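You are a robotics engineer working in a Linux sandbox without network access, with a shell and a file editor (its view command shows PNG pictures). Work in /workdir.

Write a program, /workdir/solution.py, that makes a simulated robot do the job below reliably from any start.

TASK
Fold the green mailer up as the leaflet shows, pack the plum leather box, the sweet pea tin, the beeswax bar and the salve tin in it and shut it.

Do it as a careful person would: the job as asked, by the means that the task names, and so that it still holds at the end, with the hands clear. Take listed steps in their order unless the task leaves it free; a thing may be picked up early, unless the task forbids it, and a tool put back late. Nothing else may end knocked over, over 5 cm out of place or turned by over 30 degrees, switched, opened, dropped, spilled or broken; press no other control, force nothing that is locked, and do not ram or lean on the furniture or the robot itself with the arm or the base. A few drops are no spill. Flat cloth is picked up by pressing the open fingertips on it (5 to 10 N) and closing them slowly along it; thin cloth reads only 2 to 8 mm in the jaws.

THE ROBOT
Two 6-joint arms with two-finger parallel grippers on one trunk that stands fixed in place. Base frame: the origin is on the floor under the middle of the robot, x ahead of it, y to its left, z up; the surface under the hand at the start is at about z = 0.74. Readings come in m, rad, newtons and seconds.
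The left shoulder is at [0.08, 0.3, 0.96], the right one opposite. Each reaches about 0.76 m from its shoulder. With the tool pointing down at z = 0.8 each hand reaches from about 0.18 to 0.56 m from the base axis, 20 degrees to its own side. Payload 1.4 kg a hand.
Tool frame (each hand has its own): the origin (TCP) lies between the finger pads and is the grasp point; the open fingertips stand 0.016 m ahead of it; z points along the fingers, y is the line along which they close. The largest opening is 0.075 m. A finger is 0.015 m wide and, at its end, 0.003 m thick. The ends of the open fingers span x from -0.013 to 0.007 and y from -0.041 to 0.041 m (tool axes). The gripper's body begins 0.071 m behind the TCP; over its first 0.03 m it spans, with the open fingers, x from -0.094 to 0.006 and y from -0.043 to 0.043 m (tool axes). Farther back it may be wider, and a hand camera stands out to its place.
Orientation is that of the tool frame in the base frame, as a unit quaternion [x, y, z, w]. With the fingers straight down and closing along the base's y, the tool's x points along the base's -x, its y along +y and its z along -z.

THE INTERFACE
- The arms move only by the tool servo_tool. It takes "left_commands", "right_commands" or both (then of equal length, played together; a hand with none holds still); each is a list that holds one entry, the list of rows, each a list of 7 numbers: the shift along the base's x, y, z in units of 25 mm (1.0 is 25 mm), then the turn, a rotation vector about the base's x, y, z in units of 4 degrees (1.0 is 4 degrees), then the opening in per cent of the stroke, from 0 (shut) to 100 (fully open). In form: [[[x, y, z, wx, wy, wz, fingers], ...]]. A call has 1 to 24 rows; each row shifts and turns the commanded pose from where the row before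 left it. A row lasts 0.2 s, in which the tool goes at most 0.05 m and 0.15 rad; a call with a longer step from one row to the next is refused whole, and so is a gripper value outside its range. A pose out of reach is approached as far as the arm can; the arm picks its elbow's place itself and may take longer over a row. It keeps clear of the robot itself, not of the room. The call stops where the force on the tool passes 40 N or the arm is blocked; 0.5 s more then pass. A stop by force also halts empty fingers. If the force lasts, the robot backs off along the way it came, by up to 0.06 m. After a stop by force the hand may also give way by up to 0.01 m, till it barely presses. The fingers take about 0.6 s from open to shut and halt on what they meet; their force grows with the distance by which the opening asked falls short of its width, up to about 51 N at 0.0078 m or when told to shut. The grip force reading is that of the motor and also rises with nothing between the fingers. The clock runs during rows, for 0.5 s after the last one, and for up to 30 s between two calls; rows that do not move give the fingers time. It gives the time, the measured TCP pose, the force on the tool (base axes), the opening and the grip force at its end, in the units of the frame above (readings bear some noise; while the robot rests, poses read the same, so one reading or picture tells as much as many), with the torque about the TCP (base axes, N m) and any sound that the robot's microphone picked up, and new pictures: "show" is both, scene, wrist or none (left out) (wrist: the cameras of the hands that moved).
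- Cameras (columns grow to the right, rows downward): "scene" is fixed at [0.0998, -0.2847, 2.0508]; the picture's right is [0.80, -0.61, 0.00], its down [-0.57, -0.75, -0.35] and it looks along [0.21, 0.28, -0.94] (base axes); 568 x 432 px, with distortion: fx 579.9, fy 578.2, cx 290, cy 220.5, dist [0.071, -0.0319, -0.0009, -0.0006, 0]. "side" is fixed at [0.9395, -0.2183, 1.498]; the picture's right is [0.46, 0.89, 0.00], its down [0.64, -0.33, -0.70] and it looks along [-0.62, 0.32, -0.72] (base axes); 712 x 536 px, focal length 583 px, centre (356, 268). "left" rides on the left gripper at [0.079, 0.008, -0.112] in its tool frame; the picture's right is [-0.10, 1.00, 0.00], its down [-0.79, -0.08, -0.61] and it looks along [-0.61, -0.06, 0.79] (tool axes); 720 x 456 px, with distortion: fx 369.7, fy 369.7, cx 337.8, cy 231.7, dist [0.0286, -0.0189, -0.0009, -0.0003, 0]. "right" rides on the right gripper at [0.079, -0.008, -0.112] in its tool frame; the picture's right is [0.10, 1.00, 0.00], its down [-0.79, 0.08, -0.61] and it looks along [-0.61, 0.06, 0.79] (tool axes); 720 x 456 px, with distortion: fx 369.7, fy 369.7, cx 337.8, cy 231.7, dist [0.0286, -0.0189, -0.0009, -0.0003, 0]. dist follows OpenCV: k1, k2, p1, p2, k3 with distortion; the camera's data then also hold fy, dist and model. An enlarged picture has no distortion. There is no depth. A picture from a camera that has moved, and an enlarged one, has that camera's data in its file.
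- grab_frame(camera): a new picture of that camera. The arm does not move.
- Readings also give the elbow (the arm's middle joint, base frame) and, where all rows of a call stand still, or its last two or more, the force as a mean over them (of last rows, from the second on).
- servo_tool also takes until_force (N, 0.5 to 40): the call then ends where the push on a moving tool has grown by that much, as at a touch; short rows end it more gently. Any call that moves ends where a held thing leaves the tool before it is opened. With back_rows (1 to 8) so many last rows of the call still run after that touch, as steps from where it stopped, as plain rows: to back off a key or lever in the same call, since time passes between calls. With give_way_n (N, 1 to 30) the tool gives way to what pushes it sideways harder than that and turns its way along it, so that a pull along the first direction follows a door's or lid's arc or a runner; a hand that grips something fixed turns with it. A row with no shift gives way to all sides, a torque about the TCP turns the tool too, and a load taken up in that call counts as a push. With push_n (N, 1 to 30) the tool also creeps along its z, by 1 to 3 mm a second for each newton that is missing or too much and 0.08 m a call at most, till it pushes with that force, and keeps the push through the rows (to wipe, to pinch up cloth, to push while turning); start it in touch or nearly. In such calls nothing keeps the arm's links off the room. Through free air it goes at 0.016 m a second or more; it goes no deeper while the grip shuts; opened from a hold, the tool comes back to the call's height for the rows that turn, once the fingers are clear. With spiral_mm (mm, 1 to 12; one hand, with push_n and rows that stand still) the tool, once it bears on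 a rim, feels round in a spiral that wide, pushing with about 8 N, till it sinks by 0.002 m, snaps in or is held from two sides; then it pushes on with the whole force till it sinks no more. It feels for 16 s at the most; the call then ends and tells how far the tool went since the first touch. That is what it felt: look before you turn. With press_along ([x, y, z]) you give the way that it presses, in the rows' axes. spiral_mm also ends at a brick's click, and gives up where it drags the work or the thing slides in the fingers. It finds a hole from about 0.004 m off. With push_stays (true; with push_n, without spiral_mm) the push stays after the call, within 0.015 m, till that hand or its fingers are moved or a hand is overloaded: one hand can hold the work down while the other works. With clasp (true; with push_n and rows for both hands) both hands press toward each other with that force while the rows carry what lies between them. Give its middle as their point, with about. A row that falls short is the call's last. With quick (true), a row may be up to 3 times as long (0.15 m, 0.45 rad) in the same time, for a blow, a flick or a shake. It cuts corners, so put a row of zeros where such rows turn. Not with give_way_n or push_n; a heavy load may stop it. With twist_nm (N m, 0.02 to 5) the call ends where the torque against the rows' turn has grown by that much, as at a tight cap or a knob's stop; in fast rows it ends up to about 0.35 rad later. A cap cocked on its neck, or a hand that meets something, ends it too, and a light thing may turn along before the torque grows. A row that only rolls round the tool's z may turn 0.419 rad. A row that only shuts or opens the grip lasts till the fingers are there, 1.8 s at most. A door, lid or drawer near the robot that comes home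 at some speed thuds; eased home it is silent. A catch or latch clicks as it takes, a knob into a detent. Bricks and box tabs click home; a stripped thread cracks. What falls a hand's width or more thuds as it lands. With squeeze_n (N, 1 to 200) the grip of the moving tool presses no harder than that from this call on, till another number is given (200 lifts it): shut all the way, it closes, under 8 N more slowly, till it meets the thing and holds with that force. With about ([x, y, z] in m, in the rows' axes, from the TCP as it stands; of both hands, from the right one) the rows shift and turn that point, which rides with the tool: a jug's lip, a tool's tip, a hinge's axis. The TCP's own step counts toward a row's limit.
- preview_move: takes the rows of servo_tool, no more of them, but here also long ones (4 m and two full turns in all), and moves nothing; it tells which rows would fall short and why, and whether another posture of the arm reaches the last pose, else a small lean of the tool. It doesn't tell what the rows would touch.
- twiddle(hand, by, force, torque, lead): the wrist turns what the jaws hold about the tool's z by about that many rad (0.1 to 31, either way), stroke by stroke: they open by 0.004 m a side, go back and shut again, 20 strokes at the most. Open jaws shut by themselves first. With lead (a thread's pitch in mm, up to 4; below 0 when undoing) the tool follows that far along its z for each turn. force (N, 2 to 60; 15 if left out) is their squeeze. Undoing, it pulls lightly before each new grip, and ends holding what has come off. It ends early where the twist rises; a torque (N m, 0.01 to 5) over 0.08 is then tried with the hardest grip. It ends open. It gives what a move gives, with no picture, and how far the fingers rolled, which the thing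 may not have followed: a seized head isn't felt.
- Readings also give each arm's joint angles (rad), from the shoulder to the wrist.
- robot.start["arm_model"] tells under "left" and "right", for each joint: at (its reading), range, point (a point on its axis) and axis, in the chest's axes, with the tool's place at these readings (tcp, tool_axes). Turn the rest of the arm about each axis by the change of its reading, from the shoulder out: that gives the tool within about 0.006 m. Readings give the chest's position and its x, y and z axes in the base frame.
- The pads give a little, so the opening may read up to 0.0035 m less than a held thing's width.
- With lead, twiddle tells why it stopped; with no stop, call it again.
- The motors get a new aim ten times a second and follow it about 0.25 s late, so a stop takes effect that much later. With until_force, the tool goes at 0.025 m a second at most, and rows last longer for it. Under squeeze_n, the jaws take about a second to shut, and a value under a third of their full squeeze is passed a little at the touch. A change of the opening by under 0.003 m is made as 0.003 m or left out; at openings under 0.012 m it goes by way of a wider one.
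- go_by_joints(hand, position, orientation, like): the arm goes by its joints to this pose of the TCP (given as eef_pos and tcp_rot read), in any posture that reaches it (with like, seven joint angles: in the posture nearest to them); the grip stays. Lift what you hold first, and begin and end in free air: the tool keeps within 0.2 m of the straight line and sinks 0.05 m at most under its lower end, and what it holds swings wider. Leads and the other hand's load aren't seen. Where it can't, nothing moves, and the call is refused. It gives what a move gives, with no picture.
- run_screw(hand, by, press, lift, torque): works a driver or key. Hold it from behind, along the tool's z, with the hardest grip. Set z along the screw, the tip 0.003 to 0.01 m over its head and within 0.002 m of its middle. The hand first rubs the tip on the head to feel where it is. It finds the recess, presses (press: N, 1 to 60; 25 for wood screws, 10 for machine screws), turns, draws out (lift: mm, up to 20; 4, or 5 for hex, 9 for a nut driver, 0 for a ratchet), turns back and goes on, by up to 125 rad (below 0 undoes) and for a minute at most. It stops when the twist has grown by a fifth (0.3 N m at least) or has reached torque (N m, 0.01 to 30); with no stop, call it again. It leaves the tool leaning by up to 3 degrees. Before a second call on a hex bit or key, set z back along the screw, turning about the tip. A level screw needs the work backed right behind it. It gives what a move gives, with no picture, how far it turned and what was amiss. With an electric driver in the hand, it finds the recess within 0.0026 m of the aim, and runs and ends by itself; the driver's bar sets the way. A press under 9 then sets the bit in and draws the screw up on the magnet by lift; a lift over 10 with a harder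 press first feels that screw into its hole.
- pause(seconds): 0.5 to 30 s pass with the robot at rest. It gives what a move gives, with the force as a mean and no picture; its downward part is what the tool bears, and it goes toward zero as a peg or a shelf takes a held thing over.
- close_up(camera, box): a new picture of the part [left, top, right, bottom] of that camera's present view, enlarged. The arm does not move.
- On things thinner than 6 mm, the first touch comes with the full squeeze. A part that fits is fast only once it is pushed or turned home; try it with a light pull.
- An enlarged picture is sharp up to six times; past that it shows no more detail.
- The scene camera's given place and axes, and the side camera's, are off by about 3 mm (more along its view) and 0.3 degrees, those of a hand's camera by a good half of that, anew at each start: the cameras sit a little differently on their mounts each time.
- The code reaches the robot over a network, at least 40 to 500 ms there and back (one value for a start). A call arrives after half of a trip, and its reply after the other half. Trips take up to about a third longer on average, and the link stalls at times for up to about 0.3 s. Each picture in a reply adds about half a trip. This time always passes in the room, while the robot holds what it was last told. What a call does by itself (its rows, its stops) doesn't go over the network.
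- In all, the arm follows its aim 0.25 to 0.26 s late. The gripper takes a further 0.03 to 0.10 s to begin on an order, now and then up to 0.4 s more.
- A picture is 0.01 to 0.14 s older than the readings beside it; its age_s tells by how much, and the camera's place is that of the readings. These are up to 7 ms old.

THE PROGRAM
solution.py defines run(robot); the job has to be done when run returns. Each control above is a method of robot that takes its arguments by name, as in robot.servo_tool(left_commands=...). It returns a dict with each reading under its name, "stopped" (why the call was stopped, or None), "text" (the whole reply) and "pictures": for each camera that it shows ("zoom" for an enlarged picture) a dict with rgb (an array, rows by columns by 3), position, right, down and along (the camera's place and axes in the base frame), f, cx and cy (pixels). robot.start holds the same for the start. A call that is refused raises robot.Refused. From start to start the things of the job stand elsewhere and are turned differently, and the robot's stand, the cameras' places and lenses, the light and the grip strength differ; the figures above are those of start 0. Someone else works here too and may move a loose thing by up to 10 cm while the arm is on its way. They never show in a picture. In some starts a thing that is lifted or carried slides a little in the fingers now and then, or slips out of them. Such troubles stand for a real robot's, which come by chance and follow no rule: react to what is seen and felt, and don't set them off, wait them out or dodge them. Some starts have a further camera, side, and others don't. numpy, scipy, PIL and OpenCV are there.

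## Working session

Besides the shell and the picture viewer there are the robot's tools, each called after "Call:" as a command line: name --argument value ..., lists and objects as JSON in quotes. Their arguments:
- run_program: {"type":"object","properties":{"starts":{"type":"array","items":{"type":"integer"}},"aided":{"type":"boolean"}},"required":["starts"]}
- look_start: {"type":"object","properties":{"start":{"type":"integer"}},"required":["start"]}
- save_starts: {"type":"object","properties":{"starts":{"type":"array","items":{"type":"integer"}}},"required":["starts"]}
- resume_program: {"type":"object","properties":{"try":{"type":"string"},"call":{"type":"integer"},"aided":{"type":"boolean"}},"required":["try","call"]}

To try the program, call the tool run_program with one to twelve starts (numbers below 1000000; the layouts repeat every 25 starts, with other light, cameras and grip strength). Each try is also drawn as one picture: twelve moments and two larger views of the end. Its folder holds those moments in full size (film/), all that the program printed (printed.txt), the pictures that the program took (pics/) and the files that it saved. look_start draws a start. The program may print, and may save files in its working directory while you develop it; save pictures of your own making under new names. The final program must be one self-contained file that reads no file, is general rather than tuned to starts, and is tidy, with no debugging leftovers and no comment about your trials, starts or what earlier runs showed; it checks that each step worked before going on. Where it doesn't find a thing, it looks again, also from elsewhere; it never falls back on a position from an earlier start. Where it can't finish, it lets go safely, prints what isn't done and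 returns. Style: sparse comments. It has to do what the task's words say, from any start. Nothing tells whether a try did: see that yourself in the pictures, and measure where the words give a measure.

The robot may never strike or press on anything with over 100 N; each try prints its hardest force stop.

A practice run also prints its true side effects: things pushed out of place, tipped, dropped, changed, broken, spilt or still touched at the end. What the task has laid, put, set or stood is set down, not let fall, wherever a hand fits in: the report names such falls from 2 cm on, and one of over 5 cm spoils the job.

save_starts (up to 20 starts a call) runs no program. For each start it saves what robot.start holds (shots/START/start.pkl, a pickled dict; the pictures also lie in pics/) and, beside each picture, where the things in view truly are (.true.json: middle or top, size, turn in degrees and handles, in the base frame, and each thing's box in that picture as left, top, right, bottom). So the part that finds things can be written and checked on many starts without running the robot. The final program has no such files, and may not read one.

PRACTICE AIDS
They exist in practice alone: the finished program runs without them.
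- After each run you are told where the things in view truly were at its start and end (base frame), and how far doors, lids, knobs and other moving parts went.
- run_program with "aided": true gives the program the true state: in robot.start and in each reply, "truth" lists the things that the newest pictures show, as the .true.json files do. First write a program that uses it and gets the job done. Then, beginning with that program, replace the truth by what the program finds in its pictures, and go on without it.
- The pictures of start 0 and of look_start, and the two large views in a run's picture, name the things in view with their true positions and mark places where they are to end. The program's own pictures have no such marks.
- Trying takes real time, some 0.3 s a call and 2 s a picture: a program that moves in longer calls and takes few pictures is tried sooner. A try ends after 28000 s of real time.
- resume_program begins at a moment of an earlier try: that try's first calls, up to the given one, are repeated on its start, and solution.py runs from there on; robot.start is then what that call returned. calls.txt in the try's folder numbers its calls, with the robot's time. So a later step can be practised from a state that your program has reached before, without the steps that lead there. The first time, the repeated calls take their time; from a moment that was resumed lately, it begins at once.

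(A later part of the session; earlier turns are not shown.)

```bash
cd /workdir; wc -l src/*; cat src/k_job.py
```

```text
   152 src/a_core.py
    90 src/b_model.py
   250 src/c_space.py
   361 src/d_view.py
   104 src/e_items.py
   206 src/e_motion.py
    82 src/f_sight.py
   633 src/g_work.py
   172 src/h_lid.py
   165 src/i_pack.py
   412 src/k_job.py
   121 src/x_base.py
     9 src/z_run.txt
  2757 total


TRIES, SETBACKS = 5, 12
NUDGES = mm((8, 0, 0), (-8, 0, 0), (18, 0, 0), (0, 25, 0), (0, -25, 0))


class Job(Packer):
    """Chooses each step from what is seen of the mailer and the items, so that one that failed is taken again."""

    def __init__(self, robot):
        super().__init__(robot)
        self.goal, self.astray, self.checked, self.stuck = None, False, False, set()

    def find_mailer(self, views):
        belief = self.belief
        belief.set('place', (0.38, 0, 0), belief.first[belief.at['place']])
        if belief.search(views, 0.208, rad(45)) < 0.4:
            return False
        seen, found = sum(belief.fit(views).values())
        return found > max(40, 0.5 * seen)

    def lookouts(self, turn, lean, height, aside):
        """Clear poses from which the hands' cameras see the blank."""
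        middle, space, aims = apply(self.belief.M, (0.03, 0, 0)), self.space(), {}
        for hand, s in SIDE.items():
            R = rot(EZ, -s * rad(turn)) @ DOWN @ rot(EY, rad(lean[0])) @ rot(EX, s * rad(lean[1]))
            wanted = middle + 0.11 * R[:, 0] * (1, 1, 0) + (0, s * aside, height)
            offsets = np.array(list(product(steps(-0.1, 0.1, 0.025), s * steps(0, 0.12, 0.03), (0, 0.03))))
            T = pose(R, wanted + offsets)
            cost = space.cost(hand, T, SPAN, 0.012) + 1e3 * (s * (T[:, 1, 3] - middle[1] / 2) < 0.12)
            aims[hand] = Aim(T[(cost + 100 * np.linalg.norm(offsets, axis=1)).argmin()], SPAN)
            space = space.beside(hand, aims[hand].T, SPAN)
        return aims

    def survey(self):
        """Find the blank and the items, and learn the arms' offsets by looking at the blank from several sides."""
        pictures = {camera: self.call('grab_frame', camera=camera)['pictures'][camera] if self.fixed else picture
                    for camera, picture in self.robot.start['pictures'].items()}
        self.fixed = {camera: self.view(camera, picture) for camera, picture in pictures.items() if camera not in HANDS}
        views = list(self.fixed.values())
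        if not self.find_mailer(views if self.tries['find the mailer'] > 1 else [self.fixed['scene']]):
            aside = self.tries['find the mailer'] % 2 * 0.1 * EY
            self.move({hand: [Aim(shifted(arm.T, 0.03 * EZ)), Aim(shifted(PARKED[hand].T, SIDE[hand] * aside))] for hand, arm in self.arms.items()})
            return
        self.belief.fit([self.view(camera, picture) for camera, picture in pictures.items() if camera != 'scene'])
        self.home, self.edge = self.belief.M[:3, 3], self.outline()[:, 0].min() - 0.015
        for arm in self.arms.values():
            arm.aim = Aim(arm.T, STROKE)
        for lookout in ((100, (10, 10), 0.1, 0.06), (30, (0, -14), 0.13, 0.08), (85, (-12, 0), 0.08, 0.03)):
            self.arrange(self.lookouts(*lookout))
            views += self.look(HANDS)[0]
        for view in views:
            self.belief.aim(view)
        self.seek(views)

    def in_the_way(self, goal):
        room = self.crowding(np.concatenate([apply(T, ITEMS[name].rim) for name, (T, _) in self.things.items()]), goal)
        return [name for name, part in zip(self.things, np.split(room, len(self.things))) if part.min() < 0.008]

    def choose_place(self):
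        """Where to fold: within easy reach, on the table, short of the leaflet and with few items in the way."""
        places = []
        for x, y, turn in product(steps(0.38, 0.42, 0.01), steps(-0.11, 0.11, 0.02), (0, -4, 4)):
            beyond = max(self.edge + 0.119 - x, x - self.home[0] - 0.088, abs(y - self.home[1]) - 0.1, 0)
            cost = ((x - 0.39) / 0.015) ** 2 + (y / 0.06) ** 2 + (turn / 3) ** 2 + (beyond / 0.002) ** 2
            places.append((cost, pose(rot(EZ, rad(55 * y - 3 * np.sign(y) + turn)), (x, y, TABLE_Z))))
        least = min(cost for cost, _ in places)
        places = [(cost + sum(30 if name in self.stuck else 6 for name in self.in_the_way(M)), M) for cost, M in places if cost < least + 12]
        return min(places, key=itemgetter(0))[1]

    def clearing(self, goal):
        for name in self.in_the_way(goal):
            if name not in self.stuck:
                return f'move the {name} aside', lambda: self.clear(name, goal)

    def nearer(self, name):
        """The free hands, the one nearer to this item first."""
        return sorted((hand for hand in HANDS if not self.grips(hand)), key=lambda hand: -SIDE[hand] * self.things[name][0][1, 3])

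    def clear(self, name, goal):
        plan = cheapest((self.plan_fetch(hand, name, goal) for hand in self.nearer(name)), 40)
        if plan:
            self.carry(plan, name)
        else:
            self.stuck.add(name)
            self.goal = self.choose_place()

    def plan_wall(self, hand, wall, angles, goal=None):
        """A hoist of a wall by this hand's ear to one of these angles; on the way, the mailer is dragged to the goal."""
        M, now, plans = self.belief.M, self.belief.angles[wall], []
        for angle in angles:
            states = [{wall: a} for a in steps(now, angle if goal is None else 35, 12)]
            if goal is not None:
                states += [{wall: 35, 'floor': between(M, goal, share)} for share in (0.25, 0.5, 0.75)]
                states += [{wall: a, 'floor': goal} for a in [*steps(35, angle, 12)] + [angle, angle - 15, 34] * (wall == 'back')]
            plans.append(dearer(self.plan_hoist(hand, wall, states), 2 * (angles[0] - angle)))
            if plans[-1] and plans[-1].cost < 25:
                break
        return cheapest(plans)

    def turn_wall(self, wall, angles, goal=None):
        """Pry one of a wall's ears up, take it by both edges and turn the wall by it."""
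        def plans():
            for hand in sorted(HANDS, key=lambda hand: -SIDE[hand] * self.belief.M[1, 3]):
                plan, ear = self.plan_wall(hand, wall, angles, goal), f'{hand} {wall} ear'
                if plan and self.belief.angles[ear] < 9:
                    plan = dearer(self.plan_pry(hand, wall), plan.cost + 15)
                yield dearer(plan, 20 * self.tries[ear] + 25 * (wall == 'front' and SIDE[hand] * self.belief.M[1, 3] < 0))

        plan = best_plan(plans(), f'{wall} wall', 30)
        hand, ear = plan.hand, f'{plan.hand} {wall} ear'
        self.tries[ear] += 1
        if self.belief.angles[ear] < 9:
            self.pry(plan, ear)
            self.creased(ear, 40)
            self.review(ear)
            if self.belief.angles[ear] < 9:
                self.watch_for_items(apply(self.belief.poses()[ear], PANELS[ear].spots.mean(0)))
                raise Failure('the ear did not rise')
            plan = best_plan([self.plan_wall(hand, wall, angles, goal)], 'ear')
        self.hoist(plan)
        return ear, max(state[wall] for state in plan.states)

    def watch_for_items(self, point):
        """See whether an item has been put where a finger was to go."""
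        views = [*map(self.grab, HANDS), *self.zooms(point, 0.14)]
        for name, (T, _) in list(self.things.items()):
            if np.linalg.norm(T[:3, 3] - point) < 0.2:
                self.spot(name, views, pose(p=(*point[:2], T[2, 3])), 0.1, SURE)

    def start_back(self):
        ear, angle = self.turn_wall('back', (69, 65, 55, 45), self.goal)
        self.let_go()
        self.belief.put(self.goal, 0.006)
        self.creased('back', angle - 10)
        self.review('back', ear)

    def plan_back(self, hand, along, across):
        """The shut fingers reach in under a wing, which gives a little, and lead the lid over."""
        wing, angles = f'{hand} wing', [*steps(min(self.belief.angles['back'], 100) - 1, 118, 12), 124, 128, 131, 140, 150]
        spots = [mm(np.interp(a, (50, 85, 118, 124, 131), (along, 200, 180, 160, 121)), SIDE[hand] * np.interp(a, (50, 90, 131), (across, 102, 70)), 0)
                 for a in angles]
        states = [{'back': a, wing: max(self.belief.angles[wing], np.interp(a, (23, 33, 60, 90), (5, 10, 10, 0)))} for a in angles]
        return self.plan_push(hand, ('back', wing, 'lid', 'tuck'), spots, states, SIDES[OTHER[hand]][::2], 16, self.under_wing)

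    def fold_back(self):
        """Fold the back wall far over, so that it springs back to upright."""
        low = self.belief.angles['back'] < 40
        plans = (dearer(self.plan_back(hand, *spot), extra + 40 * low * self.tries[hand + ' lid push'])
                 for *spot, extra in ((200, 112, 0), (185, 107, 15)) for hand in HANDS)
        plan = best_plan(plans, 'lid', 85)
        self.tries[plan.hand + ' lid push'] += 1
        self.push(plan)
        self.review('back', 'lid', 'left back ear', 'right back ear', f'{plan.hand} wing')

    def start_front(self):
        M, self.astray = self.belief.M, False
        goal = shifted(M, (0.385 - M[0, 3]) * EX) if M[0, 3] < 0.373 else None
        ear, angle = self.turn_wall('front', (55, 48, 41), goal)
        if goal is not None:
            self.belief.put(goal, 0.006)
        self.belief.set('front', rad(angle - 4), rad(6))
        self.review('front', ear)

    def stand_front(self):
        hands = [hand for hand in HANDS if not self.grips(hand)]
        self.grip_front(best_plan((dearer(self.plan_grip(hand), self.belief.angles[f'{hand} front ear']) for hand in hands), 'front wall'))
        self.belief.loosen('place', (0.006, 0.006, 0.03))
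        self.review(None, 'left front ear', 'right front ear')

    def fold_ear(self, hand, wall):
        ear = f'{hand} {wall} ear'
        states = [{ear: a} for a in steps(self.belief.angles[ear] - 1, 158, 15)]
        spots = [mm(x, SIDE[hand] * y, 0) for x, y in {'front': ((-104, 150), (-112, 155), (-95, 145)), 'back': ((93, 150), (104, 155), (88, 142))}[wall]]
        self.push(best_plan((self.plan_push(hand, (ear,), spot, states) for spot in spots), ear, 50))
        self.review(ear, wall)

    def raise_back(self, hand):
        states = [{'back': a} for a in steps(self.belief.angles['back'] - 3, 95, 8)]
        spots = [mm(x, SIDE[hand] * y, 0) for x, y in ((200, 104), (230, 104), (175, 104), (250, 85))]
        self.push(best_plan((self.plan_push(hand, (f'{hand} wing', 'lid'), spot, states) for spot in spots), 'lid', 25))
        self.review('back', 'lid')

    def brace(self, hand):
        self.bridge(best_plan([self.plan_bridge(hand)], 'ears'))
        self.review()
        for _ in range(2):
            front, back = itemgetter('front', 'back')(self.belief.angles)
            if front > 86.3 and 86.8 < back < 90.2:
                break
            self.draw_walls(*np.clip((88 - front, 88.5 - back), -4, 6))
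            self.review()

    def lift_side(self, hand):
        (outer, *others), tries = SIDES[hand], self.tries[f'lift the {hand} side']
        self.pry(best_plan([self.plan_flap(hand, *((6, 3), (6, 0), (4.5, 5))[(tries - 1) % 3])], 'side'), outer)
        self.creased(outer, 56)
        self.review(outer, *others)
        if self.belief.angles[outer] < 12:
            self.watch_for_items(apply(self.belief.M, (0, 0.27 * SIDE[hand], 0)))

    def fold_side(self, hand):
        self.roll_side(best_plan([self.plan_side(hand)], 'side'))
        if self.holding == hand:
            self.review(None, 'front', 'back')
        else:
            self.belief.loosen('place', (0.004, 0.004, 0.02))
            self.look(folds=SIDES[hand])

    def shift_box(self, goal):
        if self.grip not in ('front', 'side'):
            self.grip_side(next(hand for hand in HANDS if SIDES[hand][0] in self.belief.locked))
        self.slide(goal)

    def nudge_box(self):
        self.astray = False
        self.shift_box(shifted(self.goal, NUDGES[(self.tries['shift the mailer'] - 1) % len(NUDGES)]))

    def centre_box(self):
        """Slide the box to the middle, as far as the items beside it allow."""
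        self.goal = BOX_PLACE
        for share in (1, 0.75, 0.5, 0.25):
            goal = between(self.belief.M, BOX_PLACE, share)
            if all(abs(T[1, 3] - goal[1, 3]) > 0.21 or (goal - self.belief.M)[1, 3] * T[1, 3] < 0
                   for name, (T, _) in self.things.items() if name not in self.packed):
                shift, turn = distance(self.belief.M, goal)
                return self.shift_box(goal) if shift > 0.012 or turn > rad(4) else None

    def packing_plans(self, names):
        """Plans that pack an item, then those that bring one nearer, then those that pack one with the farther hand."""
        for planner, extra, which in ((self.plan_pack, 0, 0), (self.plan_fetch, 25, 0), (self.plan_pack, 0, 1)):
            for name in names:
                plan = dearer(planner(self.nearer(name)[which], name), extra + 40 * bool(extra) * self.tries['fetch ' + name])
                if plan:
                    plan.item = name
                    yield plan
                    if plan.cost < 30 + extra:
                        return

    def pack(self):
        """Carry an item; where no hand can get at one, slide the box away from it."""
        self.let_go()
        names, M = [name for name in ITEMS if name not in self.packed], self.belief.M
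        plan = cheapest(self.packing_plans(names), 0)
        if plan:
            self.tries['fetch ' + plan.item] += not plan.boxed
            self.checked = False
            return self.carry(plan, plan.item)
        T = inv(M) @ self.things[names[0]][0]
        if np.all(np.abs(T[:2, 3]) < (0.06, 0.1)):
            self.packed[names[0]] = T
        else:
            self.shift_box(shifted(M, -0.04 * np.sign(T[1, 3]) * EY))

    def check_contents(self):
        self.arrange(PARKED)
        views, _ = self.look()
        unseen = [name for name in ITEMS if not self.spot(name, views, self.things[name][0], 0.03, LIKELY)]
        views = self.tiles() if unseen else ()
        for name in unseen:
            self.spot(name, views, pose(p=(0.45, 0, TABLE_Z + ITEMS[name].half[2])), (0.3, 0.53), SURE + 0.03)
        self.checked = True

    def crease_tuck(self):
        hand = HANDS[1 - self.tries['fold the tuck'] % 2]
        self.grip_side(OTHER[hand])
        self.fold_tuck(best_plan((self.plan_tuck(hand, *angles) for angles in ((110, -13), (102, -15), (96, -20))), 'tuck', 15))
        self.review('tuck', 'lid')

    def crease_wing(self, hand):
        self.grip_side(OTHER[hand])
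        self.fold_wing(best_plan([self.plan_wing(hand)], 'wing'), 0.019 - 0.003 * self.tries[f'fold the {hand} wing'])
        self.review(f'{hand} wing', 'lid')

    def lower_lid(self, tucking):
        """Lead the lid down, with the tuck outside at first, since a lid that isn't creased pushes the hand off its way."""
        if self.grip != 'back':
            self.let_go()
            self.backstop(best_plan((dearer(self.plan_backstop(hand), 10 * self.tries[hand + ' backstop']) for hand in HANDS), 'back wall', 0))
            self.tries[self.holding + ' backstop'] += 1
        self.shut(best_plan((self.plan_shut(OTHER[self.holding], slope, tucking) for slope in (15, 25, 35)), 'lid', 0), tucking)
        self.belief.set('lid', rad(88 if tucking else 52), rad(20))
        self.belief.set('tuck', rad(90 if tucking else 52), rad(15))
        self.review()
        if tucking:
            self.stand_back()

    def stand_back(self):
        self.arrange(PARKED)
        self.belief.loosen('tuck', rad(15))
        self.review('lid')

    def press_lid(self):
        plan = best_plan(map(self.plan_press, HANDS), 'lid')
        self.press(plan.hand, self.begin(plan)[0].T, HOLD)
        self.belief.loosen('lid', rad(5))
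        self.stand_back()

    def folding(self):
        angles, locked = self.belief.angles, len(self.belief.locked)
        if self.grip == 'front' and angles['front'] < 75 or self.grip == 'ears' and min(angles['front'], angles['back']) < 84:
            return 'take a new hold', lambda: (self.let_go(), self.review('front', 'back'))
        if not locked and self.grip not in ('front', 'ears'):
            if angles['front'] > 30 and (self.grip or not self.astray):
                return 'stand the front wall up', self.stand_front
            self.goal = self.choose_place() if self.goal is None else self.goal
            shift, turn = distance(self.belief.M, self.goal)
            again = shift > 0.016 or turn > rad(7) or angles['back'] < 20
            if angles['back'] < 10 or angles['back'] < 40 and again and self.tries['start the back wall'] < 2 + self.tries['fold the back wall']:
                return self.clearing(self.goal) or ('start the back wall', self.start_back)
            if angles['back'] < 80 - 8 * self.tries['fold the back wall']:
                return 'fold the back wall', self.fold_back
            return self.clearing(self.belief.M) or ('start the front wall', self.start_front)
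        if self.astray and self.grip != 'ears':
            return 'shift the mailer', self.nudge_box
        if locked == 6:
            return None
        if not self.grip:
            return 'hold the box', lambda: self.grip_side(next(hand for hand in HANDS if SIDES[hand][0] in self.belief.locked))
        hand = OTHER[self.holding]
        for wall in ('front', 'back'):
            if angles[f'{hand} {wall} ear'] < 76 - 6 * self.tries[f'fold the {hand} {wall} ear']:
                return f'fold the {hand} {wall} ear', lambda: self.fold_ear(hand, wall)
        if self.grip == 'front':
            if angles['back'] < 68:
                return 'raise the back wall', lambda: self.raise_back(hand)
            return 'brace the walls', lambda: self.brace(hand)
        if angles[f'{hand} outer'] < 12:
            return self.clearing(self.belief.M) or (f'lift the {hand} side', lambda: self.lift_side(hand))
        return f'fold the {hand} side', lambda: self.fold_side(hand)

    def packing(self):
        if not self.tries['centre the box']:
            return 'centre the box', self.centre_box
        if len(self.packed) < len(ITEMS):
            return f'pack item {len(self.packed) + 1} of {len(ITEMS)}', self.pack
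        if not self.checked:
            return 'check the contents', self.check_contents
        if not self.tries['centre the packed box']:
            return 'centre the packed box', self.centre_box

    def closing(self):
        angles = self.belief.angles
        lid = angles['lid'] + angles['back'] - 90
        if lid < 35 or not self.tries['crease the lid'] + self.tries['shut the lid']:
            if angles['tuck'] < 46 - 6 * self.tries['fold the tuck']:
                return 'fold the tuck', self.crease_tuck
            for hand in sorted(HANDS, key=self.grips):
                if angles[f'{hand} wing'] < 77:
                    return f'fold the {hand} wing', lambda: self.crease_wing(hand)
        if lid < 35:
            return 'crease the lid', lambda: self.lower_lid(False)
        if lid < 68:
            return 'shut the lid', lambda: self.lower_lid(True)
        if self.holding or any(distance(arm.aim.T, PARKED[hand].T)[0] > 0.02 for hand, arm in self.arms.items()):
            return 'take the hands away', self.stand_back
        if lid < 87 - self.tries['press the lid home']:
            return 'press the lid home', self.press_lid

    def next_step(self):
        if self.home is None:
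            return 'find the mailer', self.survey
        for name in ITEMS:
            if name not in self.things:
                return f'find the {name}', self.seek
        return self.folding() or self.packing() or self.closing()

    def withdraw(self, hand):
        """Take a hand off whatever it may touch."""
        aim, other = self.arms[hand].aim, self.arms[OTHER[hand]].aim
        if aim.gap < 0.005 and self.arms[hand].gap > 0.002:
            self.move({hand: [Aim(aim.T, min(self.arms[hand].gap + 0.02, STROKE), rows=3)]}, squeeze_n=200)
        gap, space = self.arms[hand].aim.gap, self.space().beside(OTHER[hand], other.T, other.gap, other.push)
        if aim.push.any() or space.cost(hand, aim.T[None], gap, 0.006)[0] > 30:
            self.move({hand: [Aim(aim.T), Aim(self.way_off(hand, aim.T, gap, space))]}, 0.012)

    def recover(self, failure):
        self.cargo.clear()
        stalled = isinstance(failure, NoPlan)
        if any(self.belief.doubt(fold) > rad(12) for fold in FOLDS):
            self.review()
        if self.holding and (self.grip not in ('front', 'ears', 'side') or stalled and self.grip == 'ears' or not self.arms[self.holding].aim.push.any()):
            self.let_go()
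        for hand in HANDS:
            if hand != self.holding:
                self.withdraw(hand)
        self.astray |= stalled
        self.belief.loosen('place', (0.004, 0.004, 0.02))
        self.review(None, *set(FOLDS) - self.belief.locked)

    def give_up(self):
        for step in (self.let_go, *(partial(self.withdraw, hand) for hand in HANDS), partial(self.arrange, PARKED)):
            with suppress(Exception):
                step()

    def work(self):
        """Returns the step that could not be done, or None."""
        setbacks = 0
        for what, step in iter(self.next_step, None):
            setbacks += self.tries[what] > 0
            self.tries[what] += 1
            if self.tries[what] > TRIES or setbacks > SETBACKS:
                self.give_up()
                return what
            self.announce(what)
            try:
                step()
            except Exception as failure:
                print(f'Could not {what} at this try: {failure}')
                self.trouble(failure)
                with suppress(Exception):
                    self.recover(failure)
```

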